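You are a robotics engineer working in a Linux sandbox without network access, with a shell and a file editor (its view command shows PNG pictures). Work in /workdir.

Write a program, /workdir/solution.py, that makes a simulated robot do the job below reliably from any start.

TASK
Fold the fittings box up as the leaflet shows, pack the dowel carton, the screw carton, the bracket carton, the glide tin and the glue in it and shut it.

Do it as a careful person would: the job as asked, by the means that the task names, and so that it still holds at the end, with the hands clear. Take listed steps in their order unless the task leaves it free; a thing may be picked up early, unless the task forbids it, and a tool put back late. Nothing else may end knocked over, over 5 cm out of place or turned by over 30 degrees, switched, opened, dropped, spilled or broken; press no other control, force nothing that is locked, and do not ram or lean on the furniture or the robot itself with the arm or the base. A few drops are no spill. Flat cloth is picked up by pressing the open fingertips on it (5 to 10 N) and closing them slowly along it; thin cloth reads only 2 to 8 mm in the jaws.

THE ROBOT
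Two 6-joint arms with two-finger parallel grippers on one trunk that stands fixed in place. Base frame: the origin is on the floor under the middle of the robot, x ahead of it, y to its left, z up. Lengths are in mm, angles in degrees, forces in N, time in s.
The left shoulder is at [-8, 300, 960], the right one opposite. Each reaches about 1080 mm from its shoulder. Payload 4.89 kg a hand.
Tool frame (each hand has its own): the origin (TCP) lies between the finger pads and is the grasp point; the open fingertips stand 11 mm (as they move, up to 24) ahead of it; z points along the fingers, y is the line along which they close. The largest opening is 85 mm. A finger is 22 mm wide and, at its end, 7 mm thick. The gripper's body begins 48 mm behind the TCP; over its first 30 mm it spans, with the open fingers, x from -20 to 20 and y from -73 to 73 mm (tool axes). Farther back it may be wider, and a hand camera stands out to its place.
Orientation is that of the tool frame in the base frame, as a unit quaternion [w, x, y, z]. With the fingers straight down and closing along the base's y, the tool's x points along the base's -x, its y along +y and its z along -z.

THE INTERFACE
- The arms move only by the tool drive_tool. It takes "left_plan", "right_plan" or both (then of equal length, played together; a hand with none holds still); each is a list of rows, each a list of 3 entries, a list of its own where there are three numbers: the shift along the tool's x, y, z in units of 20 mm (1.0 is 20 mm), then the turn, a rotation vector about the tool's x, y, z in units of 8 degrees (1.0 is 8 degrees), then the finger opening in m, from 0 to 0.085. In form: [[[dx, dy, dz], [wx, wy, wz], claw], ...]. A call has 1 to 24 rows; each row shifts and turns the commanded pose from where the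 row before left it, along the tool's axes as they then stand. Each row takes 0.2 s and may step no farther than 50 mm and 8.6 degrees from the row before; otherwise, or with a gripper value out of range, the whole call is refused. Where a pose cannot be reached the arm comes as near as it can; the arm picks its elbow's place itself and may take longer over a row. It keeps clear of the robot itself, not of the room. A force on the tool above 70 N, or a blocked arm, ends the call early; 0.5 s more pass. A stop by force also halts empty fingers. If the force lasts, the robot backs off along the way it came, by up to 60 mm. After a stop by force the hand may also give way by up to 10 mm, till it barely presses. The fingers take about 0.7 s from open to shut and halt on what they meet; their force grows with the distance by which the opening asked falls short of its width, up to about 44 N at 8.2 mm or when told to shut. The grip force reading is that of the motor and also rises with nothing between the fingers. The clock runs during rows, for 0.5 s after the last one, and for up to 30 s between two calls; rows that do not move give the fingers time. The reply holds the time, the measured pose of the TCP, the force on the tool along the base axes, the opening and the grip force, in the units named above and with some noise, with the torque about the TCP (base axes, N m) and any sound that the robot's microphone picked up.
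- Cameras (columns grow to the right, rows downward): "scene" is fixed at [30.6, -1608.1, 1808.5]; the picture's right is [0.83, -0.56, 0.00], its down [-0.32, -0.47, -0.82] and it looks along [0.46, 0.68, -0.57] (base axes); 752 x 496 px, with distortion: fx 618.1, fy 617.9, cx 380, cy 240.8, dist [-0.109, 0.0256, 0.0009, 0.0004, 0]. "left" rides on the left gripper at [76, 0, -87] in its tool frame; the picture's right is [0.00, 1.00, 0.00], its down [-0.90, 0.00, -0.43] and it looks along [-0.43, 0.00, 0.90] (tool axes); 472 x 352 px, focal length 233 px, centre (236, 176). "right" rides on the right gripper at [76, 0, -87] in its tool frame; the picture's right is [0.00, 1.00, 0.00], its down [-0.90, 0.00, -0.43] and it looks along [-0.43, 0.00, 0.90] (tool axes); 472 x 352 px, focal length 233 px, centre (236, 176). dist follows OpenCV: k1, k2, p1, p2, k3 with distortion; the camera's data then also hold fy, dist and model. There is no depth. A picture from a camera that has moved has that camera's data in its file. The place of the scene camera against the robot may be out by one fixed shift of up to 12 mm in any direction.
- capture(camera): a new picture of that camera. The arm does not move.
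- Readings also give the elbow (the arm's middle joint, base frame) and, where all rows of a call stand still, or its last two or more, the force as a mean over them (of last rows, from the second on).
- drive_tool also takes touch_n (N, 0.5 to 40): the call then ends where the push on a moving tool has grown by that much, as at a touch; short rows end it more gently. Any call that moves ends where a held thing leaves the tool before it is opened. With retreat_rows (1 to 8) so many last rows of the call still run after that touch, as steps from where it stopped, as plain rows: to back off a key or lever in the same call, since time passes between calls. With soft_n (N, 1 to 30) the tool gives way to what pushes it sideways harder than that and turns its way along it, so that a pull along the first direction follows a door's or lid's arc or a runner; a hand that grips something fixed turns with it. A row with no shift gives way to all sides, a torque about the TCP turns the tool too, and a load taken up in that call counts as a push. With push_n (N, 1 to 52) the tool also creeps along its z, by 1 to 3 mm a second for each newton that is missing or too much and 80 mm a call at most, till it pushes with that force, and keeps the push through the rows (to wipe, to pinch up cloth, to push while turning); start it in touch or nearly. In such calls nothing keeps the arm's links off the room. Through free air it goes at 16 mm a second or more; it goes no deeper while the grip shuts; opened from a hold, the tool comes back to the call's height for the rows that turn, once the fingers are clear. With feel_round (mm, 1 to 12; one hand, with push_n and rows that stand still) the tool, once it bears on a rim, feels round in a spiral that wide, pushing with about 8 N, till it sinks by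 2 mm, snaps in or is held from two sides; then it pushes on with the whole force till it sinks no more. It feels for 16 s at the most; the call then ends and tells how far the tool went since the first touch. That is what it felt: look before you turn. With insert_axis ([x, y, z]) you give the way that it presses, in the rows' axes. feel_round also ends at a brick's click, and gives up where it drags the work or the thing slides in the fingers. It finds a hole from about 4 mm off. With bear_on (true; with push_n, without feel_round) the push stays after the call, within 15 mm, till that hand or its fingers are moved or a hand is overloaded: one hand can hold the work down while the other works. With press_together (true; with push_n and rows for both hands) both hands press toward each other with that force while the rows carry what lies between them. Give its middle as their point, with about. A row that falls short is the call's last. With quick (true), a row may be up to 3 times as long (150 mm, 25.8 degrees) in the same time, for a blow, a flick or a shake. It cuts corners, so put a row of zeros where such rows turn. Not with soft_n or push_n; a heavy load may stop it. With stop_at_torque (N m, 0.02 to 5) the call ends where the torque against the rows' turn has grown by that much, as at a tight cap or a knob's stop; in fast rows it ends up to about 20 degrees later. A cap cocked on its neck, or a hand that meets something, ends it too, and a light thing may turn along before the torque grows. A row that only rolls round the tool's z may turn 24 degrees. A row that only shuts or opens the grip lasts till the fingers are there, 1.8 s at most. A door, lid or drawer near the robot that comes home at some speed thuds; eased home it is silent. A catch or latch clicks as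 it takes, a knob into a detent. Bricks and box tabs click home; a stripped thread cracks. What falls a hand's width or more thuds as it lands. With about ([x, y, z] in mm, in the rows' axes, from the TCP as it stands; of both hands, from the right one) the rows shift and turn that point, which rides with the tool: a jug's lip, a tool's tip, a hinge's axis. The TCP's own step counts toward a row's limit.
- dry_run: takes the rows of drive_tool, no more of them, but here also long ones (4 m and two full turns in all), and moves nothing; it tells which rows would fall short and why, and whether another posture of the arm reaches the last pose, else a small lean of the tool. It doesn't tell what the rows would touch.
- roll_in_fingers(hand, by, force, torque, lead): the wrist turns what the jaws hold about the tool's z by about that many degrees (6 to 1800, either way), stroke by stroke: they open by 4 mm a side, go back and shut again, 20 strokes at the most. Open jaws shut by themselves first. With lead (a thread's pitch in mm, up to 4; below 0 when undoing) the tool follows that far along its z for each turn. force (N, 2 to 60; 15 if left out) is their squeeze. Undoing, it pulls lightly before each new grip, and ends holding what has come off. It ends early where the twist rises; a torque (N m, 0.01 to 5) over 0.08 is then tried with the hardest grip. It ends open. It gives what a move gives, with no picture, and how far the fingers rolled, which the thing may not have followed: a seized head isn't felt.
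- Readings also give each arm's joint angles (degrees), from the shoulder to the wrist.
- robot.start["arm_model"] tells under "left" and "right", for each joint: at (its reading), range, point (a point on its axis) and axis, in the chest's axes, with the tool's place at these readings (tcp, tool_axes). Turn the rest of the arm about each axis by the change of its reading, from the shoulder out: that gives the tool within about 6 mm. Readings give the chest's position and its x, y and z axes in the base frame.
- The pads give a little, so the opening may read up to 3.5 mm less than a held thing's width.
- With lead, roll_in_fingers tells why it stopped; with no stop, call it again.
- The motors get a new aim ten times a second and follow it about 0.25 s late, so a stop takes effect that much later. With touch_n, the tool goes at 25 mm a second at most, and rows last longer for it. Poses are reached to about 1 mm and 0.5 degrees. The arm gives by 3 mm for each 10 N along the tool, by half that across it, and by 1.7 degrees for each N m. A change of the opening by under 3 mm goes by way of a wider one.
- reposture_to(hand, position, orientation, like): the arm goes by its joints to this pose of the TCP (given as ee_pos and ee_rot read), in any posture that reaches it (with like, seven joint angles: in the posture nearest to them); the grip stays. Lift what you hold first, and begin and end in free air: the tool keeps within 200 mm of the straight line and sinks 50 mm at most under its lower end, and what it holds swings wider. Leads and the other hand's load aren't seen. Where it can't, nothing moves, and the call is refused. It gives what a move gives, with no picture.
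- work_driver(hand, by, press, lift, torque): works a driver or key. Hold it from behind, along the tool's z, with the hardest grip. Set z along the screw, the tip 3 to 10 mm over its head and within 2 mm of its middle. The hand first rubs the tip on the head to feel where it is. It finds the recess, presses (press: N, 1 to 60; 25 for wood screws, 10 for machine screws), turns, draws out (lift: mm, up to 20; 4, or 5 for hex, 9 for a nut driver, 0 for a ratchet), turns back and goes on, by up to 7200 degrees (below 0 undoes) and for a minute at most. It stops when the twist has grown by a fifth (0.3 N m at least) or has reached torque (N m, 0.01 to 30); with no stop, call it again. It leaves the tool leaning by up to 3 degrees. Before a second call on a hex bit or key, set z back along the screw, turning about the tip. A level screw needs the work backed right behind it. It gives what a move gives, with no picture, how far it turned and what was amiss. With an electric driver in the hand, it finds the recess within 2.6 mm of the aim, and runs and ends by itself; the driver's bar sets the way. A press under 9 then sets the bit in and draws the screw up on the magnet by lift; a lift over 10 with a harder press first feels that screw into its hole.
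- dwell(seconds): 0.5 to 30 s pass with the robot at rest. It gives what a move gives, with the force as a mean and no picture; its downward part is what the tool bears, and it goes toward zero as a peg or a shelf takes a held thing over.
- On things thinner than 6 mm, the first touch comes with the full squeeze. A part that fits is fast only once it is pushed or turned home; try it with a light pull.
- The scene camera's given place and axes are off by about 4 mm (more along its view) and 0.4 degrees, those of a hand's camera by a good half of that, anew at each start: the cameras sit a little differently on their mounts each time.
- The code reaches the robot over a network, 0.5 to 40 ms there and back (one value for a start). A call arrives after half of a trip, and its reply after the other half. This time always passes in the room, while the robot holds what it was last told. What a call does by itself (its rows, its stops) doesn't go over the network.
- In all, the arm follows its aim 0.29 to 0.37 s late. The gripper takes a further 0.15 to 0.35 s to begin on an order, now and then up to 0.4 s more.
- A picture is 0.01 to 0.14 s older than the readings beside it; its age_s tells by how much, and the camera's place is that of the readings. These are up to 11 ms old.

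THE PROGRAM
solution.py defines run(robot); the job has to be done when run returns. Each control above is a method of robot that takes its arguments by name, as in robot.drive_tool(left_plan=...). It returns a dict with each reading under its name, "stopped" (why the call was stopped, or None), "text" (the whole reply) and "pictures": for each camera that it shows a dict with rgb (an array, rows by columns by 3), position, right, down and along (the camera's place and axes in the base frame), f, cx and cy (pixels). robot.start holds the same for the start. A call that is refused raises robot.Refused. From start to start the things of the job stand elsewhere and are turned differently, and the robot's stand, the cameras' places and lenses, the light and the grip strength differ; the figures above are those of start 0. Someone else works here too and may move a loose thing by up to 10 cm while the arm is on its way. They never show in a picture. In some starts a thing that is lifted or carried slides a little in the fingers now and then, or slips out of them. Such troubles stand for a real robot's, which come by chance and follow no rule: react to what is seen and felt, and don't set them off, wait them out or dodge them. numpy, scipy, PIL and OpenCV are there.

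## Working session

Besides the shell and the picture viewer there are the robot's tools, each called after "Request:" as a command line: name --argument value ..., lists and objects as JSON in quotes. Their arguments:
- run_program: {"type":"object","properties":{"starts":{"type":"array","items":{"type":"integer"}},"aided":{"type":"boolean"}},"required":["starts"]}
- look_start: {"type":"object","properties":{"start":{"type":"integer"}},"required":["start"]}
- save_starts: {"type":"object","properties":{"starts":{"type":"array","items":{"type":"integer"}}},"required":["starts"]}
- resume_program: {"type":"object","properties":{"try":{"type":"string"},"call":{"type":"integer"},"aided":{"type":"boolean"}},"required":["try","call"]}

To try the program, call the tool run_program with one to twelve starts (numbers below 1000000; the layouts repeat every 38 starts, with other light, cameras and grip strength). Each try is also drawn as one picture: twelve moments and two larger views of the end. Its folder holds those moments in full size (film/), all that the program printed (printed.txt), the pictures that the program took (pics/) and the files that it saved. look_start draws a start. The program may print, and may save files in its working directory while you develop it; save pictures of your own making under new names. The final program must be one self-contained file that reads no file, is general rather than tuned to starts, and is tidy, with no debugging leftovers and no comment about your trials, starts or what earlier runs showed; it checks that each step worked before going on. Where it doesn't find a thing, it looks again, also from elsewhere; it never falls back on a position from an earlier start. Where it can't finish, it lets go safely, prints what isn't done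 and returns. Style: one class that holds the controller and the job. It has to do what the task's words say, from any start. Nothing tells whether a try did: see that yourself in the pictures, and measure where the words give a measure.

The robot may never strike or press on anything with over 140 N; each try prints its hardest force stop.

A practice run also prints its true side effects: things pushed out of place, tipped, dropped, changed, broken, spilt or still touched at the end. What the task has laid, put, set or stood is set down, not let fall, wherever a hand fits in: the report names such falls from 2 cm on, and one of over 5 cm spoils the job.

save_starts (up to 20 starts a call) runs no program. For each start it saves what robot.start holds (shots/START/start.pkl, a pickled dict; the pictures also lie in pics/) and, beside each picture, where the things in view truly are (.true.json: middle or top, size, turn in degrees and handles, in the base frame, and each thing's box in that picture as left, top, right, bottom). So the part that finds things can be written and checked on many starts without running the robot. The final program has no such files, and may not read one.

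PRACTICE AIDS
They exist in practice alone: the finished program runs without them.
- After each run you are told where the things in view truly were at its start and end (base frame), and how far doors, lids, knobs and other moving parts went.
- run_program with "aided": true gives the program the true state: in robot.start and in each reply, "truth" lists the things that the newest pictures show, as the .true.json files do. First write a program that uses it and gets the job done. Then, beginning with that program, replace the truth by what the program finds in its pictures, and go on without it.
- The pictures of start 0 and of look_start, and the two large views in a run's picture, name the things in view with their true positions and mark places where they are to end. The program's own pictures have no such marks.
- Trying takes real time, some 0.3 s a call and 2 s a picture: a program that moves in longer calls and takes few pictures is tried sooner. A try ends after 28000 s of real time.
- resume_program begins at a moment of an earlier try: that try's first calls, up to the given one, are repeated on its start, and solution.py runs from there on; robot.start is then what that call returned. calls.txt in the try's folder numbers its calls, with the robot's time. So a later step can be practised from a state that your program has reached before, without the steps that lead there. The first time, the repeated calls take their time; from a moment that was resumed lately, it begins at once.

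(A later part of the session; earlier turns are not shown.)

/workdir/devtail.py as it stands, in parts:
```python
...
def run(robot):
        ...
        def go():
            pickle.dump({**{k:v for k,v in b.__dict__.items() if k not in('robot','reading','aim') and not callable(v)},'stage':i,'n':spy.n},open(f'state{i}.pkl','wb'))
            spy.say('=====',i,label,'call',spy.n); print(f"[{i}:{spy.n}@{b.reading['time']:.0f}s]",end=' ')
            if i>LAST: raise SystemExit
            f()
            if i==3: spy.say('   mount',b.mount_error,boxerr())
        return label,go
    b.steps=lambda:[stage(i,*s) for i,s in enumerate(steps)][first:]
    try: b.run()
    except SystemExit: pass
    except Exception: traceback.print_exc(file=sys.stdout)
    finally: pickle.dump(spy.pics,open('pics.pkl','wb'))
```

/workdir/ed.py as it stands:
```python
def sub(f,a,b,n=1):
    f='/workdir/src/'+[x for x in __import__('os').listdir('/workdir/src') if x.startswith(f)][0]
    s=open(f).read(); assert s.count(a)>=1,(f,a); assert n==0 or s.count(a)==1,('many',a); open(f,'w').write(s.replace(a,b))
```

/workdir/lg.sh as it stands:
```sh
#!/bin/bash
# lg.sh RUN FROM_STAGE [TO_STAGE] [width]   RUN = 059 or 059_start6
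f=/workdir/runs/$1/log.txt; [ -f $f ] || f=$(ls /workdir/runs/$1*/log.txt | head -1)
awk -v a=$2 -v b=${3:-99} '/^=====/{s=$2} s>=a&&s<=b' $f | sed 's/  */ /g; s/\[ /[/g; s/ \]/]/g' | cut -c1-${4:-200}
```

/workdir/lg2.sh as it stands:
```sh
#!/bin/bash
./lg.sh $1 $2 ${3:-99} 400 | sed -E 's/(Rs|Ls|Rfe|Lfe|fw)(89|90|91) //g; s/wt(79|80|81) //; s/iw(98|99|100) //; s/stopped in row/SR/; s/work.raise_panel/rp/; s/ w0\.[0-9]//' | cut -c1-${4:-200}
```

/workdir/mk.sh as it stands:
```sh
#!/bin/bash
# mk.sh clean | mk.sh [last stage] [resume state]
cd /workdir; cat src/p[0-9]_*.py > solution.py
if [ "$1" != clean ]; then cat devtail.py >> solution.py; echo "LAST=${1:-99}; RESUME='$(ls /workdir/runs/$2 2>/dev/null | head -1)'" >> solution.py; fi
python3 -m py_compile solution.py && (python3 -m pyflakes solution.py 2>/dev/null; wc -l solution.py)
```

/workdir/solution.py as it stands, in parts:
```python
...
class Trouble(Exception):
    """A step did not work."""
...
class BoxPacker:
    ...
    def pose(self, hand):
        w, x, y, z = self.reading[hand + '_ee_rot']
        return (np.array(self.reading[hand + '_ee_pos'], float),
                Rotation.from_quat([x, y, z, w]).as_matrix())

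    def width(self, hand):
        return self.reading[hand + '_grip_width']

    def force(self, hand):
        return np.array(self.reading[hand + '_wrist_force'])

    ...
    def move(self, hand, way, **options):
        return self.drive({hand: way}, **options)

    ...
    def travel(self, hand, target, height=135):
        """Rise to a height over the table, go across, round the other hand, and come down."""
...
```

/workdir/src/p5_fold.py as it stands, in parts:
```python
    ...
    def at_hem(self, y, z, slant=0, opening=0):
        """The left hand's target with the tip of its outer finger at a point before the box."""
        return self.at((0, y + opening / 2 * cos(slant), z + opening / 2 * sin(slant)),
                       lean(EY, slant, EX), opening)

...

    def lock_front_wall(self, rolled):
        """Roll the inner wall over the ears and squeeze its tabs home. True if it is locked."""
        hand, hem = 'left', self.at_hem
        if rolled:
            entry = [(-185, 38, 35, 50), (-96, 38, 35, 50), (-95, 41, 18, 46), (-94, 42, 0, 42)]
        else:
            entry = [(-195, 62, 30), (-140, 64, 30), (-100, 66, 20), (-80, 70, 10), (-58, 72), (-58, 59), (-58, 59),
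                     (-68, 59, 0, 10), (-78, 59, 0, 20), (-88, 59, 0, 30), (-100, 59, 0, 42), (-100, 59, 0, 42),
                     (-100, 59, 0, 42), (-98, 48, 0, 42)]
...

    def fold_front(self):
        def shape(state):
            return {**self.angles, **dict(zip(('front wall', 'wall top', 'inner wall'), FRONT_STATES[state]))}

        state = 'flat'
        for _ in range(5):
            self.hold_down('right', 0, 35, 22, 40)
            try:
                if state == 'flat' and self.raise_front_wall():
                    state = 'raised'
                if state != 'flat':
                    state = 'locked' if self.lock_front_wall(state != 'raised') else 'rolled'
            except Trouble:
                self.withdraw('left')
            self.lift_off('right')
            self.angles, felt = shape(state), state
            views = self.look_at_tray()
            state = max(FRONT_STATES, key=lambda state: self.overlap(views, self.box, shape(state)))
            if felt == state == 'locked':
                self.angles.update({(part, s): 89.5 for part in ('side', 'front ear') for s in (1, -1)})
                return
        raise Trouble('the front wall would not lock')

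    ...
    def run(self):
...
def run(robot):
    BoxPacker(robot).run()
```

Request:
run_program --starts '[2,25,12,28]' --aided true

```text
start 2: the program ran to its end; ended at 845 s after 396 calls; force stops 0; side effects: none; picture: runs/060_start2/film.png
truly, at the start (base frame, mm): fittings box middle [830.0, -399.0, 741.0], turned 148.0 degrees; dowel carton middle [720.0, -210.0, 753.0], turned 131.0 degrees; fittings box inside top [830.0, -400.0, 743.0], turned 148.0 degrees; screw carton middle [819.0, -130.0, 752.0], turned -99.0 degrees; bracket carton middle [974.0, -163.0, 754.0], turned 157.0 degrees; glide tin middle [748.0, -54.0, 751.0], turned -90.0 degrees; glue middle [1009.0, -27.0, 750.0], turned 149.0 degrees; fittings box right lid wing middle [610.0, -535.0, 741.0], turned to 0.0 degrees (shut 90.0, open 0.0); fittings box right back ear middle [662.0, -431.0, 741.0], turned to 0.0 degrees (shut 90.0, open 0.0); fittings box lid middle [711.0, -593.0, 741.0], turned to -0.0 degrees (shut 90.0, open 0.0); fittings box back wall middle [769.0, -498.0, 741.0], turned to -0.0 degrees (shut 90.0, open 0.0); fittings box right side middle [723.0, -332.0, 741.0], turned to 0.0 degrees (shut 90.0, open 0.0); fittings box lid flap middle [654.0, -684.0, 741.0], turned to 0.0 degrees (shut 90.0, open 0.0); fittings box left lid wing middle [808.0, -657.0, 741.0], turned to 0.0 degrees (shut 90.0, open 0.0); fittings box left back ear middle [877.0, -564.0, 741.0], turned to 0.0 degrees (shut 90.0, open 0.0); fittings box right front ear middle [784.0, -232.0, 741.0], turned to -0.0 degrees (shut 90.0, open 0.0)
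truly, at the end (base frame, mm): fittings box middle [745.0, -169.0, 741.0], turned -179.0 degrees; dowel carton middle [698.0, -954.0, 753.0], turned 140.0 degrees; fittings box inside top [745.0, -171.0, 743.0], turned -179.0 degrees; screw carton middle [783.0, -924.0, 752.0], turned 145.0 degrees; bracket carton middle [786.0, -836.0, 754.0], turned 151.0 degrees; glide tin middle [698.0, -863.0, 751.0], turned -153.0 degrees; glue middle [860.0, -784.0, 750.0], turned 156.0 degrees; fittings box lid flap middle [752.0, -504.0, 742.0], turned to 0.0 degrees (shut 90.0, open 0.0); fittings box right lid wing middle [634.0, -403.0, 742.0], turned to -0.0 degrees (shut 90.0, open 0.0); fittings box lid middle [750.0, -397.0, 742.0], turned to -0.2 degrees (shut 90.0, open 0.0); fittings box wall top middle [742.0, -45.0, 784.0], turned to 30.5 degrees (shut 90.0, open 0.0); fittings box inner wall middle [743.0, -67.0, 797.0], turned to 73.9 degrees (shut 90.0, open 0.0); fittings box right front ear middle [671.0, -81.0, 767.0], turned to 87.1 degrees (shut 90.0, open 0.0); fittings box front wall middle [743.0, -61.0, 761.0], turned to 50.6 degrees (shut 90.0, open 0.0); fittings box left lid wing middle [867.0, -398.0, 742.0], turned to 0.0 degrees (shut 90.0, open 0.0); fittings box right back ear middle [673.0, -262.0, 767.0], turned to 82.6 degrees (shut 90.0, open 0.0)
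truly, parts that move: fittings box right lid wing turns from 90 (shut) to 0 (open) degrees: 0 at the start, 0 to 0 on the way, -0 at the end; fittings box right back ear turns from 90 (shut) to 0 (open) degrees: 0 at the start, -52.7 to 154.1 on the way, 82.6 at the end; fittings box lid turns from 90 (shut) to 0 (open) degrees: -0 at the start, -0.2 to -0 on the way, -0.2 at the end; fittings box back wall turns from 90 (shut) to 0 (open) degrees: -0 at the start, -0 to 0.4 on the way, 0.2 at the end; fittings box right side turns from 90 (shut) to 0 (open) degrees: 0 at the start, -2.1 to 152.9 on the way, 89.9 at the end; fittings box lid flap turns from 90 (shut) to 0 (open) degrees: 0 at the start, -0.1 to 0 on the way, 0 at the end; fittings box left lid wing turns from 90 (shut) to 0 (open) degrees: 0 at the start, 0 to 0.1 on the way, 0 at the end; fittings box left back ear turns from 90 (shut) to 0 (open) degrees: 0 at the start, -35.5 to 147.7 on the way, 76.5 at the end
[0:0@0s] [1:15@28s] [2:92@188s] [3:128@275s] [4:136@290s] [5:188@399s] [6:207@451s] [7:226@504s] Stopped: the front wall would not lock.
Not done: raise and lock the front wall; crease the flap and the wings; raise the back wall; turn the box; pack the fittings; shut the box.

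start 25: the program ran to its end; ended at 802 s after 351 calls; force stops 0; side effects: none; picture: runs/060_start25/film.png
truly, at the start (base frame, mm): fittings box middle [851.0, -481.0, 741.0], turned 163.0 degrees; dowel carton middle [723.0, -254.0, 753.0], turned -68.0 degrees; fittings box inside top [851.0, -483.0, 743.0], turned 163.0 degrees; screw carton middle [897.0, -232.0, 752.0], turned -1.0 degrees; bracket carton middle [731.0, -34.0, 754.0], turned -27.0 degrees; glide tin middle [981.0, -203.0, 751.0], turned 63.0 degrees; glue middle [936.0, -102.0, 750.0], turned 66.0 degrees; fittings box right back ear middle [696.0, -556.0, 741.0], turned to 0.0 degrees (shut 90.0, open 0.0); fittings box right side middle [730.0, -444.0, 741.0], turned to 0.0 degrees (shut 90.0, open 0.0); fittings box right lid wing middle [672.0, -669.0, 741.0], turned to 0.0 degrees (shut 90.0, open 0.0); fittings box right front ear middle [764.0, -332.0, 741.0], turned to -0.0 degrees (shut 90.0, open 0.0); fittings box back wall middle [817.0, -593.0, 741.0], turned to -0.0 degrees (shut 90.0, open 0.0); fittings box lid middle [784.0, -700.0, 741.0], turned to 0.0 degrees (shut 90.0, open 0.0)
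truly, at the end (base frame, mm): fittings box middle [758.0, -64.0, 741.0], turned 90.0 degrees; dowel carton middle [792.0, -1038.0, 753.0], turned -40.0 degrees; fittings box inside top [756.0, -64.0, 743.0], turned 90.0 degrees; screw carton middle [699.0, -1061.0, 752.0], turned -45.0 degrees; bracket carton middle [700.0, -971.0, 754.0], turned -40.0 degrees; glide tin middle [790.0, -945.0, 751.0], turned 14.0 degrees; glue middle [876.0, -910.0, 750.0], turned -31.0 degrees; fittings box right lid wing middle [583.0, 43.0, 852.0], turned to 58.6 degrees (shut 90.0, open 0.0); fittings box lid flap middle [538.0, -64.0, 916.0], turned to 102.7 degrees (shut 90.0, open 0.0); fittings box lid middle [572.0, -64.0, 839.0], turned to 16.0 degrees (shut 90.0, open 0.0); fittings box right back ear middle [670.0, 9.0, 766.0], turned to 91.8 degrees (shut 90.0, open 0.0); fittings box right side middle [757.0, 38.0, 767.0], turned to 90.3 degrees (shut 90.0, open 0.0); fittings box back wall middle [646.0, -64.0, 756.0], turned to 35.9 degrees (shut 90.0, open 0.0); fittings box left lid wing middle [584.0, -171.0, 852.0], turned to 59.7 degrees (shut 90.0, open 0.0); fittings box right front ear middle [846.0, 9.0, 766.0], turned to 89.6 degrees (shut 90.0, open 0.0)
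truly, parts that move: fittings box right back ear turns from 90 (shut) to 0 (open) degrees: 0 at the start, -52.6 to 160.4 on the way, 91.8 at the end; fittings box right side turns from 90 (shut) to 0 (open) degrees: 0 at the start, -0.4 to 152.9 on the way, 90.3 at the end; fittings box right lid wing turns from 90 (shut) to 0 (open) degrees: 0 at the start, 0 to 110.6 on the way, 58.6 at the end; fittings box right front ear turns from 90 (shut) to 0 (open) degrees: -0 at the start, -52.6 to 155.1 on the way, 89.6 at the end; fittings box back wall turns from 90 (shut) to 0 (open) degrees: -0 at the start, -0.2 to 37.2 on the way, 35.9 at the end; fittings box lid turns from 90 (shut) to 0 (open) degrees: 0 at the start, -0.2 to 20.1 on the way, 16 at the end; fittings box lid flap turns from 90 (shut) to 0 (open) degrees: 0 at the start, -0.1 to 172 on the way, 102.7 at the end; fittings box front wall turns from 90 (shut) to 0 (open) degrees: -0 at the start, -0 to 91.8 on the way, 89.5 at the end
[0:0@0s] [1:11@22s] [2:73@156s] [3:101@222s] [4:109@238s] [5:153@338s] [6:172@392s] [7:191@446s] [8:241@547s] [9:314@691s] [10:340@770s] Stopped: a pose was out of reach.
Not done: turn the box; pack the fittings; shut the box.

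start 12: the program ran to its end; ended at 897 s after 412 calls; force stops 1, the hardest at 72 N; side effects: none; picture: runs/060_start12/film.png
truly, at the start (base frame, mm): fittings box middle [819.0, -539.0, 741.0], turned -177.0 degrees; dowel carton middle [769.0, -120.0, 753.0], turned -67.0 degrees; fittings box inside top [819.0, -540.0, 743.0], turned -177.0 degrees; screw carton middle [873.0, -182.0, 752.0], turned -31.0 degrees; bracket carton middle [884.0, -264.0, 754.0], turned -46.0 degrees; glide tin middle [666.0, -85.0, 751.0], turned 101.0 degrees; glue middle [762.0, -200.0, 750.0], turned -170.0 degrees; fittings box right front ear middle [686.0, -428.0, 741.0], turned to -0.0 degrees (shut 90.0, open 0.0); fittings box right side middle [692.0, -546.0, 741.0], turned to 0.0 degrees (shut 90.0, open 0.0); fittings box right back ear middle [699.0, -662.0, 741.0], turned to 0.0 degrees (shut 90.0, open 0.0)
truly, at the end (base frame, mm): fittings box middle [757.0, -165.0, 741.0], turned -177.0 degrees; dowel carton middle [649.0, -944.0, 753.0], turned -41.0 degrees; fittings box inside top [757.0, -167.0, 743.0], turned -177.0 degrees; screw carton middle [651.0, -1036.0, 752.0], turned -46.0 degrees; bracket carton middle [781.0, -1065.0, 754.0], turned -41.0 degrees; glide tin middle [727.0, -989.0, 751.0], turned 24.0 degrees; glue middle [634.0, -855.0, 750.0], turned 143.0 degrees; fittings box lid flap middle [772.0, -500.0, 754.0], turned to 0.0 degrees (shut 90.0, open 0.0); fittings box right lid wing middle [651.0, -401.0, 750.0], turned to 0.1 degrees (shut 90.0, open 0.0); fittings box lid middle [767.0, -393.0, 749.0], turned to -1.7 degrees (shut 90.0, open 0.0); fittings box wall top middle [752.0, -41.0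, 784.0], turned to 30.3 degrees (shut 90.0, open 0.0); fittings box inner wall middle [753.0, -63.0, 797.0], turned to 73.7 degrees (shut 90.0, open 0.0); fittings box right front ear middle [681.0, -78.0, 767.0], turned to 86.4 degrees (shut 90.0, open 0.0); fittings box front wall middle [753.0, -58.0, 761.0], turned to 50.9 degrees (shut 90.0, open 0.0); fittings box left lid wing middle [884.0, -391.0, 750.0], turned to 0.0 degrees (shut 90.0, open 0.0)
truly, parts that move: fittings box right front ear turns from 90 (shut) to 0 (open) degrees: -0 at the start, -48.6 to 156 on the way, 86.4 at the end; fittings box right side turns from 90 (shut) to 0 (open) degrees: 0 at the start, 0 to 151.8 on the way, 88.9 at the end; fittings box right back ear turns from 90 (shut) to 0 (open) degrees: 0 at the start, -48.6 to 155.9 on the way, 83.5 at the end; fittings box right lid wing turns from 90 (shut) to 0 (open) degrees: 0 at the start, 0 to 0.1 on the way, 0.1 at the end; fittings box lid flap turns from 90 (shut) to 0 (open) degrees: 0 at the start, -0.1 to 0 on the way, 0 at the end; fittings box lid turns from 90 (shut) to 0 (open) degrees: 0 at the start, -1.7 to 0 on the way, -1.7 at the end; fittings box back wall turns from 90 (shut) to 0 (open) degrees: -0 at the start, -0 to 5 on the way, 4.4 at the end; fittings box front wall turns from 90 (shut) to 0 (open) degrees: -0 at the start, -0.1 to 92.5 on the way, 50.9 at the end
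[0:0@0s] [1:13@27s] [2:76@167s] [3:153@350s] [4:161@366s] [5:207@466s] [6:225@517s] [7:244@569s] Stopped: the front wall would not lock.
Not done: raise and lock the front wall; crease the flap and the wings; raise the back wall; turn the box; pack the fittings; shut the box.

start 28: the program ran to its end; ended at 1086 s after 495 calls; force stops 0; side effects: none; picture: runs/060_start28/film.png
truly, at the start (base frame, mm): fittings box middle [827.0, -449.0, 741.0], turned 149.0 degrees; dowel carton middle [688.0, -199.0, 753.0], turned 64.0 degrees; fittings box inside top [826.0, -450.0, 743.0], turned 149.0 degrees; screw carton middle [911.0, 12.0, 752.0], turned -43.0 degrees; bracket carton middle [676.0, -27.0, 754.0], turned -179.0 degrees; glide tin middle [734.0, -108.0, 751.0], turned -118.0 degrees; glue middle [964.0, -129.0, 750.0], turned 132.0 degrees; fittings box right back ear middle [659.0, -483.0, 741.0], turned to 0.0 degrees (shut 90.0, open 0.0); fittings box right lid wing middle [608.0, -587.0, 741.0], turned to 0.0 degrees (shut 90.0, open 0.0); fittings box right side middle [719.0, -383.0, 741.0], turned to 0.0 degrees (shut 90.0, open 0.0); fittings box lid middle [709.0, -644.0, 741.0], turned to 0.0 degrees (shut 90.0, open 0.0); fittings box back wall middle [767.0, -549.0, 741.0], turned to -0.0 degrees (shut 90.0, open 0.0)
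truly, at the end (base frame, mm): fittings box middle [725.0, -74.0, 741.0], turned 93.0 degrees; dowel carton middle [751.0, -29.0, 756.0], turned 92.0 degrees; fittings box inside top [723.0, -75.0, 743.0], turned 93.0 degrees; screw carton middle [688.0, -131.0, 755.0], turned 93.0 degrees; bracket carton middle [683.0, -21.0, 757.0], turned -87.0 degrees; glide tin middle [684.0, -75.0, 754.0], turned -55.0 degrees; glue middle [754.0, -114.0, 753.0], turned -88.0 degrees; fittings box right side middle [720.0, 27.0, 767.0], turned to 89.9 degrees (shut 90.0, open 0.0); fittings box back wall middle [633.0, -79.0, 767.0], turned to 90.5 degrees (shut 90.0, open 0.0); fittings box lid middle [720.0, -75.0, 789.0], turned to 91.4 degrees (shut 90.0, open 0.0); fittings box right front ear middle [810.0, 2.0, 767.0], turned to 89.6 degrees (shut 90.0, open 0.0)
truly, parts that move: fittings box right back ear turns from 90 (shut) to 0 (open) degrees: 0 at the start, -39.9 to 159.9 on the way, 91.1 at the end; fittings box right lid wing turns from 90 (shut) to 0 (open) degrees: 0 at the start, 0 to 110.8 on the way, 87.9 at the end; fittings box right side turns from 90 (shut) to 0 (open) degrees: 0 at the start, 0 to 149.5 on the way, 89.9 at the end; fittings box lid turns from 90 (shut) to 0 (open) degrees: 0 at the start, -0.2 to 91.4 on the way, 91.4 at the end; fittings box back wall turns from 90 (shut) to 0 (open) degrees: -0 at the start, -0.2 to 90.5 on the way, 90.5 at the end; fittings box lid flap turns from 90 (shut) to 0 (open) degrees: 0 at the start, -0.1 to 169.4 on the way, 100.9 at the end; fittings box left lid wing turns from 90 (shut) to 0 (open) degrees: 0 at the start, 0 to 109.8 on the way, 87.9 at the end; fittings box left back ear turns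 from 90 (shut) to 0 (open) degrees: 0 at the start, -43.6 to 158.8 on the way, 90.1 at the end
[0:0@0s] [1:13@25s] [2:97@198s] [3:143@308s] [4:151@324s] [5:203@431s] [6:222@485s] [7:241@537s] [8:284@622s] [9:361@769s] [10:387@847s] [11:398@881s] [12:472@1025s] The box is folded, packed and shut.
```

```bash
cd /workdir; cat > l7.sh <<'E'
./lg2.sh $1 7 7 300 | grep "lock_front\|withdraw\|swung\|raise_front_wall L" | sed -E 's/ (Rbe|Lbe)[0-9]+//g; s/fold_front.//; s/\| 7.. -1.. 1[78].//; s/\(r[^)]*\)//; s/lock_front_wall//; s/SR . \(left hand\): the held.*comman/HELD/; s/L\[[-0-9.]+ /[/; s/F\[[-0-9.]+ /F[/; s/ [0-9]+s / /; s/  +/ /g' | cut -c1-130
E
chmod +x l7.sh; echo S2; ./l7.sh 060_start2 | sed -n '7,44p'; echo S25; ./l7.sh 060_start25 | sed -n '8,44p'
```

```text
S2
244 raise_front_wall [-88.9 79.3] F[-3.4 -4.] w3.0 Rs83 fw88 wt7 iw3 
245 raise_front_wall [-124.9 113.8] F[0.4 0.4] w30.0 Rs83 Ls81 Lfe78 fw43 wt12 iw10 
246 /go [-195.1 60.7] F[0.1 0.2] Rs83 Ls81 Lfe78 fw43 wt12 iw10 
247 [-57.6 62.7] F[0.8 6.7] Rs82 Rfe103 Lfe105 fw92 wt52 iw23 
248 [-75. 53.7] F[0.9 9.6] w43.4 Rs83 Rfe101 Lfe102 fw92 wt52 iw40 
249 [-72.8 43.3] F[0.3 4.] w41.2 Rs85 Rfe95 Lfe95 wt55 iw55 
250 [-74. 32.4] F[-0. 7.1] w38.7 Rs86 Rfe94 Lfe93 wt56 iw76 
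251 [-75.6 26.3] F[2.3 1.8] w47.9 Rs87 fw86 wt54 iw78 HELD
252 [-77.1 22.9] F[0.7 3.6] w34.2 Rs87 fw87 wt56 iw86 
253 [-77.5 12.3] F[1.7 0.] w33.1 Rs87 fw88 wt57 iw93 
254 [-78.1 3.8] F[2.7 1.6] w33.1 Rs87 fw88 wt55 iw96 
255 [-81.9 3.] F[2.8 -0.6] w25.0 Rs87 wt54 iw108 
256 [-83.9 3.8] F[2.1 0.5] w17.4 Rs88 wt54 iw115 HELD
257 [-84.8 3.6] F[3. -1.3] w17.5 Rs88 wt54 iw116 
258 [-87.1 5.2] F[2.7 1.] w11.0 Rs88 wt56 iw121 
259 [-87.7 5.2] F[5.3 -0.4] w9.3 Rs88 wt59 iw121 
260 [-84.6 8.8] F[-5.6 0.3] w15.5 Rs88 wt52 iw118 
261 [-84.2 20.9] F[-4.5 -5.4] w15.5 Rs88 wt48 iw119 
262 [-87.4 21.3] F[1. -8.2] w9.3 Rs88 wt57 iw122 
263 [-87.5 21.2] F[-4.2 14.1] w9.3 Rs88 wt59 iw120 
264 [-87.5 21.1] F[1.4 13.5] w9.3 Rs88 wt60 iw120 
265 [-90.2 100.2] F[-0.2 1.4] w30.0 Rs88 Ls88 Lfe85 fw51 wt32 iw71 
275 /go [-162.5 53.2] F[-0.6 -0.3] w49.6 Rs88 Ls88 Lfe85 fw51 wt32 iw71 
276 [-73.9 40.8] F[-1.5 0.9] w41.6 Rs87 fw87 wt36 iw81 
277 [-75. 39.8] F[-1.1 2.2] w39.8 Rs87 fw87 wt37 iw83 
278 [-76.1 29.] F[-0.8 1.4] w38.1 Rs87 fw86 wt41 iw93 
279 [-77.7 21.4] F[0.9 0.6] w34.5 Rs87 fw88 wt43 iw101 
280 [-77.7 10.8] F[2.6 -0.4] w33.9 Rs87 fw88 wt44 iw105 
281 [-76.6 2.8] F[6.3 0.6] w33.4 Rs87 fw88 wt39 iw108 
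282 [-80.6 3.1] F[1.5 0.3] w28.7 Rs88 wt44 iw113 HELD
283 [-81.2 3.1] F[3.3 -1.9] w25.1 Rs88 wt44 iw116 
284 [-84.5 4.1] F[-0. -0.2] w16.3 Rs88 wt48 iw122 HELD
285 [-83.6 4.9] F[3.1 -1.4] w17.7 Rs88 wt49 iw120 
286 [-87. 6.6] F[-1.5 -1.] w10.6 Rs88 wt57 iw120 
287 [-87.8 7.3] F[1.4 -6.3] w9.6 Rs88 wt58 iw121 
288 [-83.9 10.5] F[-9.1 -0.6] w16.1 Rs88 wt51 iw118 
289 [-84.2 23.6] F[-7.1 -6.2] w15.6 Rs88 wt46 iw120 
290 [-87.4 25.] F[-3.6 -5.3] w9.2 Rs88 wt58 iw122 
S25
214 raise_front_wall [-172.1 6.1] F[0.1 -0.3] w60.0 Rs87 Rfe81 Lfe75 wt13 iw4 
215 raise_front_wall [-140.3 38.2] F[-6. 2.8] w61.2 Rs87 Rfe81 Lfe75 fw2 wt39 iw16 
216 raise_front_wall [-154. 35.1] F[2.4 0.] w2.6 Rs87 Rfe81 Lfe75 fw10 wt39 iw14 
217 raise_front_wall [-87.3 80.] F[-3.8 -1.6] w3.4 Rs84 wt10 
218 raise_front_wall [-123.3 115.1] F[-0.1 0.1] w29.7 Rs84 Ls79 Rfe81 fw43 wt19 iw5 
219 /go [-193.9 62.4] F[-0.5 -0.1] Rs84 Ls79 Rfe81 fw43 wt19 iw5 
220 [-56.8 62.] F[0.2 5.8] Rs83 Rfe105 Lfe102 fw92 wt52 iw25 
221 [-75.2 50.9] F[0.4 5.] w42.8 Rs86 Rfe96 Lfe97 wt69 iw27 
222 [-72.8 42.8] F[0. 5.5] w40.9 Rs88 Rfe95 Lfe95 iw29 
223 [-73.9 31.6] F[-0.6 4.2] w38.6 Rfe93 Lfe93 wt96 iw29 
224 [-75.7 21.] F[5.2 1.6] w34.6 wt98 iw42 
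225 [-77.1 12.3] F[1. 3.5] w33.7 wt98 iw51 
226 [-74.9 2.6] F[4.7 0.4] w35.4 fw88 wt96 iw52 
227 [-80.5 2.8] F[8.7 -3.9] w26.6 fw88 wt85 iw76 HELD
228 [-82.8 3.8] F[2.9 -3.] w25.7 wt86 iw79 
229 [-83.1 4.4] F[9.7 0.3] w18.8 wt78 iw91 
230 [-87.4 5.1] F[4.7 -1.5] w10.9 wt70 iw108 
231 [-88.5 5.3] F[10.7 -5.2] w9.0 wt71 iw109 
232 [-85.3 12.] F[-6.2 0.1] w14.9 wt78 iw101 
233 [-85.5 22.2] F[-3.5 -2.4] w14.9 heard: click, click
234 [-88.1 22.5] F[-2.4 -4.3] w9.6 
235 [-87.9 22.5] F[-5.5 13.5] w9.6 
236 [-88.2 22.5] F[0.6 13.2] w9.6 
237 [-90.5 101.9] F[0.1 0.6] w30.4 
```

```bash
cd /workdir; python3 - <<'E'
s=open('devtail.py').read()
s=s.replace("""    try: b.run()
""","""    try:
        if TEST: exec(TEST,{**globals(),'b':b,'spy':spy})
        else: b.run()
""")
open('devtail.py','w').write(s)
s=open('mk.sh').read()
s=s.replace('''echo "LAST=''','''echo "TEST='''+"'''$3'''"+'''" >> solution.py; echo "LAST=''')
open('mk.sh','w').write(s)
E
cat > /tmp/e.py <<'E'
from ed import sub
s=open('/workdir/src/p5_fold.py').read()
a=s.index('    def lock_front_wall'); b=s.index('    def fold_front(self)')
sub('p5',s[a:b],'''    def roll_inner_wall(self, again):
        """Push the front wall upright and bring the open fingers astride it and the inner wall."""
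        hand, hem = 'left', self.at_hem
        if again:
            self.travel(hand, hem(-185, 38, 35, 50), 135)
            way = [(-96, 38, 35, 50), (-95, 41, 18, 46), (-94, 42, 0, 42)]
        else:
            self.travel(hand, hem(-195, 62, 30), 135)
            self.move(hand, [hem(-140, 64, 30), hem(-100, 66, 20), hem(-85, 66, 5), hem(-80, 62), hem(-80, 56)],
                      step=8, turn=4)
            # The narrow wall top takes its crease only when it is pressed on directly.
            self.move(hand, [()] * 20, push_n=38)
            self.aim[hand] = self.pose(hand)
            way = [(-79, 59), (-58, 62), (-58, 59), (-68, 59, 0, 10), (-78, 59, 0, 20), (-88, 59, 0, 30),
                   *[(-100, 59, 0, 42)] * 3, (-98, 48, 0, 42)]
        self.move(hand, [hem(*point) for point in way], step=8, turn=4)

    def squeeze_front_wall(self):
        """Push the inner wall down and squeeze its tabs into the floor. True if it lies close."""
        def squeeze(*points):
            for y, z, opening in points:
                self.move(hand, [self.at_hem(y, z, 0, opening)] * 3, step=8)
                if self.force(hand)[2] > 30:
                    raise Trouble('the inner wall is blocked')

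        hand, self.clicks = 'left', 0
        squeeze((-94, 40, 40), (-94, 30, 38), (-94, 22, 34), (-94, 12, 33))
        for _ in range(3):
            squeeze((-94, 4.5, 32), (-94, 4.5, 25), (-93, 5, 17), (-91, 6.5, 9), (-88, 8, 0))
            if self.width(hand) > 11.5:
                squeeze((-88, 12, 0))
            if self.width(hand) < 11.5:
                break
        close = 6 < self.width(hand) < 11.5
        if close and self.clicks < 2:
            squeeze((-95, 10, 14), (-95, 26, 14), (-90.5, 26, 5))
            if self.clicks < 2:
                self.move(hand, [()] * 6, push_n=48)
                self.aim[hand] = self.pose(hand)
        self.move(hand, [self.at_hem(-103, 20, 0, 30)] * 3 + [self.at_hem(-103, 100, 0, 30)])
        return close

''')
sub('p5','''                    state = 'locked' if self.lock_front_wall(state != 'raised') else 'rolled'
''','''                    self.roll_inner_wall(again=state != 'raised')
                    state = 'rolled'
                    state = 'locked' if self.squeeze_front_wall() else 'rolled'
''')
E
python3 /tmp/e.py; sed -i 's/grep "lock_front/grep "roll_inner\\|squeeze\\|lock_front/; s/s\/lock_front_wall\/\//s\/(squeeze_front_wall.squeeze|lock_front_wall|<module>.)\/\//' l7.sh; ./mk.sh 99 '060_start2/state7.pkl' "spy.say('===== 7'); b.claw['left']=30; b.roll_inner_wall(False); b.squeeze_front_wall(); b.lift_off('right'); b.look_at_tray()"; tail -3 solution.py; grep -n "^24[56] " runs/060_start2/calls.txt
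```

```text
1762 solution.py
    finally: pickle.dump(spy.pics,open('pics.pkl','wb'))
TEST='''spy.say('===== 7'); b.claw['left']=30; b.roll_inner_wall(False); b.squeeze_front_wall(); b.lift_off('right'); b.look_at_tray()'''
LAST=99; RESUME='/workdir/runs/060_start2/state7.pkl'
245:245 543.6 s drive_tool
246:246 546.4 s drive_tool
```

Request:
resume_program --try "060_start2" --call 245 --aided true

```text
start 2: the program ran to its end; ended at 568 s after 9 calls; force stops 0; side effects: kit box is still touched; kit box inner is still touched; kit box roll is still touched; picture: runs/061_start2/film.png
truly, at the start (base frame, mm): fittings box middle [830.0, -399.0, 741.0], turned 148.0 degrees; dowel carton middle [720.0, -210.0, 753.0], turned 131.0 degrees; fittings box inside top [830.0, -400.0, 743.0], turned 148.0 degrees; screw carton middle [819.0, -130.0, 752.0], turned -99.0 degrees; bracket carton middle [974.0, -163.0, 754.0], turned 157.0 degrees; glide tin middle [748.0, -54.0, 751.0], turned -90.0 degrees; glue middle [1009.0, -27.0, 750.0], turned 149.0 degrees; fittings box right lid wing middle [610.0, -535.0, 741.0], turned to 0.0 degrees (shut 90.0, open 0.0); fittings box right back ear middle [662.0, -431.0, 741.0], turned to 0.0 degrees (shut 90.0, open 0.0); fittings box lid middle [711.0, -593.0, 741.0], turned to -0.0 degrees (shut 90.0, open 0.0); fittings box back wall middle [769.0, -498.0, 741.0], turned to -0.0 degrees (shut 90.0, open 0.0); fittings box right side middle [723.0, -332.0, 741.0], turned to 0.0 degrees (shut 90.0, open 0.0); fittings box lid flap middle [654.0, -684.0, 741.0], turned to 0.0 degrees (shut 90.0, open 0.0); fittings box left lid wing middle [808.0, -657.0, 741.0], turned to 0.0 degrees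 (shut 90.0, open 0.0); fittings box left back ear middle [877.0, -564.0, 741.0], turned to 0.0 degrees (shut 90.0, open 0.0); fittings box right front ear middle [784.0, -232.0, 741.0], turned to -0.0 degrees (shut 90.0, open 0.0)
truly, at the end (base frame, mm): fittings box middle [744.0, -166.0, 741.0], turned -179.0 degrees; dowel carton middle [698.0, -954.0, 753.0], turned 140.0 degrees; fittings box inside top [744.0, -168.0, 743.0], turned -179.0 degrees; screw carton middle [783.0, -924.0, 752.0], turned 145.0 degrees; bracket carton middle [786.0, -836.0, 754.0], turned 151.0 degrees; glide tin middle [698.0, -863.0, 751.0], turned -153.0 degrees; glue middle [860.0, -784.0, 750.0], turned 156.0 degrees; fittings box inner wall middle [743.0, -90.0, 768.0], turned to 59.5 degrees (shut 90.0, open 0.0); fittings box front wall middle [743.0, -74.0, 767.0], turned to 88.8 degrees (shut 90.0, open 0.0); fittings box wall top middle [743.0, -77.0, 791.0], turned to 96.8 degrees (shut 90.0, open 0.0); fittings box right front ear middle [671.0, -79.0, 766.0], turned to 89.5 degrees (shut 90.0, open 0.0); fittings box back wall middle [746.0, -283.0, 742.0], turned to 0.3 degrees (shut 90.0, open 0.0); fittings box right back ear middle [672.0, -259.0, 766.0], turned to 82.8 degrees (shut 90.0, open 0.0); fittings box left back ear middle [820.0, -259.0, 766.0], turned to 76.7 degrees (shut 90.0, open 0.0); fittings box right side middle [643.0, -167.0, 767.0], turned to 90.1 degrees (shut 90.0, open 0.0); fittings box left side middle [846.0, -164.0, 767.0], turned to 90.1 degrees (shut 90.0, open 0.0)
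truly, parts that move: fittings box right lid wing turns from 90 (shut) to 0 (open) degrees: 0 at the start, 0 to 0 on the way, -0 at the end; fittings box right back ear turns from 90 (shut) to 0 (open) degrees: 0 at the start, -52.7 to 154.1 on the way, 82.8 at the end; fittings box lid turns from 90 (shut) to 0 (open) degrees: -0 at the start, -0.1 to -0 on the way, -0.1 at the end; fittings box back wall turns from 90 (shut) to 0 (open) degrees: -0 at the start, -0 to 0.3 on the way, 0.3 at the end; fittings box right side turns from 90 (shut) to 0 (open) degrees: 0 at the start, -2.1 to 152.9 on the way, 90.1 at the end; fittings box lid flap turns from 90 (shut) to 0 (open) degrees: 0 at the start, -0.1 to 0 on the way, -0 at the end; fittings box left lid wing turns from 90 (shut) to 0 (open) degrees: 0 at the start, 0 to 0.1 on the way, 0.1 at the end; fittings box left back ear turns from 90 (shut) to 0 (open) degrees: 0 at the start, -35.5 to 147.7 on the way, 76.7 at the end
Traceback (most recent call last):
  File "solution.py", line 1756, in run
    if TEST: exec(TEST,{**globals(),'b':b,'spy':spy})
             ~~~~^^^^^^^^^^^^^^^^^^^^^^^^^^^^^^^^^^^^
  File "<string>", line 1, in <module>
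  File "solution.py", line 1444, in squeeze_front_wall
    squeeze((-94, 40, 40), (-94, 30, 38), (-94, 22, 34), (-94, 12, 33))
    ~~~~~~~^^^^^^^^^^^^^^^^^^^^^^^^^^^^^^^^^^^^^^^^^^^^^^^^^^^^^^^^^^^^
  File "solution.py", line 1441, in squeeze
    raise Trouble('the inner wall is blocked')
<run_path>.Trouble: the inner wall is blocked
```

```bash
cd /workdir; ./l7.sh 061
```

```text
228 roll_inner_wall/go [-195.9 62.4] F[-0.2 0.6] Rs83 Ls81 Lfe78 fw43 wt12 iw10 
229 roll_inner_wall [-80.8 62.] F[-3.3 12.] Rs81 Rfe121 Lfe113 fw94 wt33 iw18 
230 roll_inner_wall [-78.1 54.7] F[0.5 37.] Rs85 Rfe111 Lfe111 fw92 wt70 iw13 
231 roll_inner_wall [-78.6 34.6] F[-1.5 10.8] w46.1 fw88 wt96 iw31 
232 [-74.4 24.7] F[2.9 8.9] w44.3 fw88 wt97 iw41 
233 [-75.6 14.3] F[2.7 8.2] w44.1 wt97 iw54 
234 [-77.6 12.7] F[4.3 19.2] w40.0 wt97 iw60 
235 [-77.2 12.6] F[0.1 36.7] w41.2 wt97 iw60 
```

```bash
cd /workdir; ls; wc -l src/*; cat mk.sh
```

```text
__pycache__
base.py
dev.py
devtail.py
ed.py
geo.py
kin.py
l7.sh
lg.sh
lg2.sh
mk.sh
ov.py
pics
runs
shots
solution.py
src
src_v1
start0
ta.py
tc.py
tp.py
tv.py
tv2.py
v
  302 src/p0_head.py
  166 src/p1_motion.py
  339 src/p2_vision.py
  120 src/p3_plan.py
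  319 src/p4_items.py
  442 src/p5_fold.py
 1688 total
#!/bin/bash
# mk.sh clean | mk.sh [last stage] [resume state]
cd /workdir; cat src/p[0-9]_*.py > solution.py
if [ "$1" != clean ]; then cat devtail.py >> solution.py; echo "TEST='''$3'''" >> solution.py; echo "LAST=${1:-99}; RESUME='$(ls /workdir/runs/$2 2>/dev/null | head -1)'" >> solution.py; fi
python3 -m py_compile solution.py && (python3 -m pyflakes solution.py 2>/dev/null; wc -l solution.py)
```

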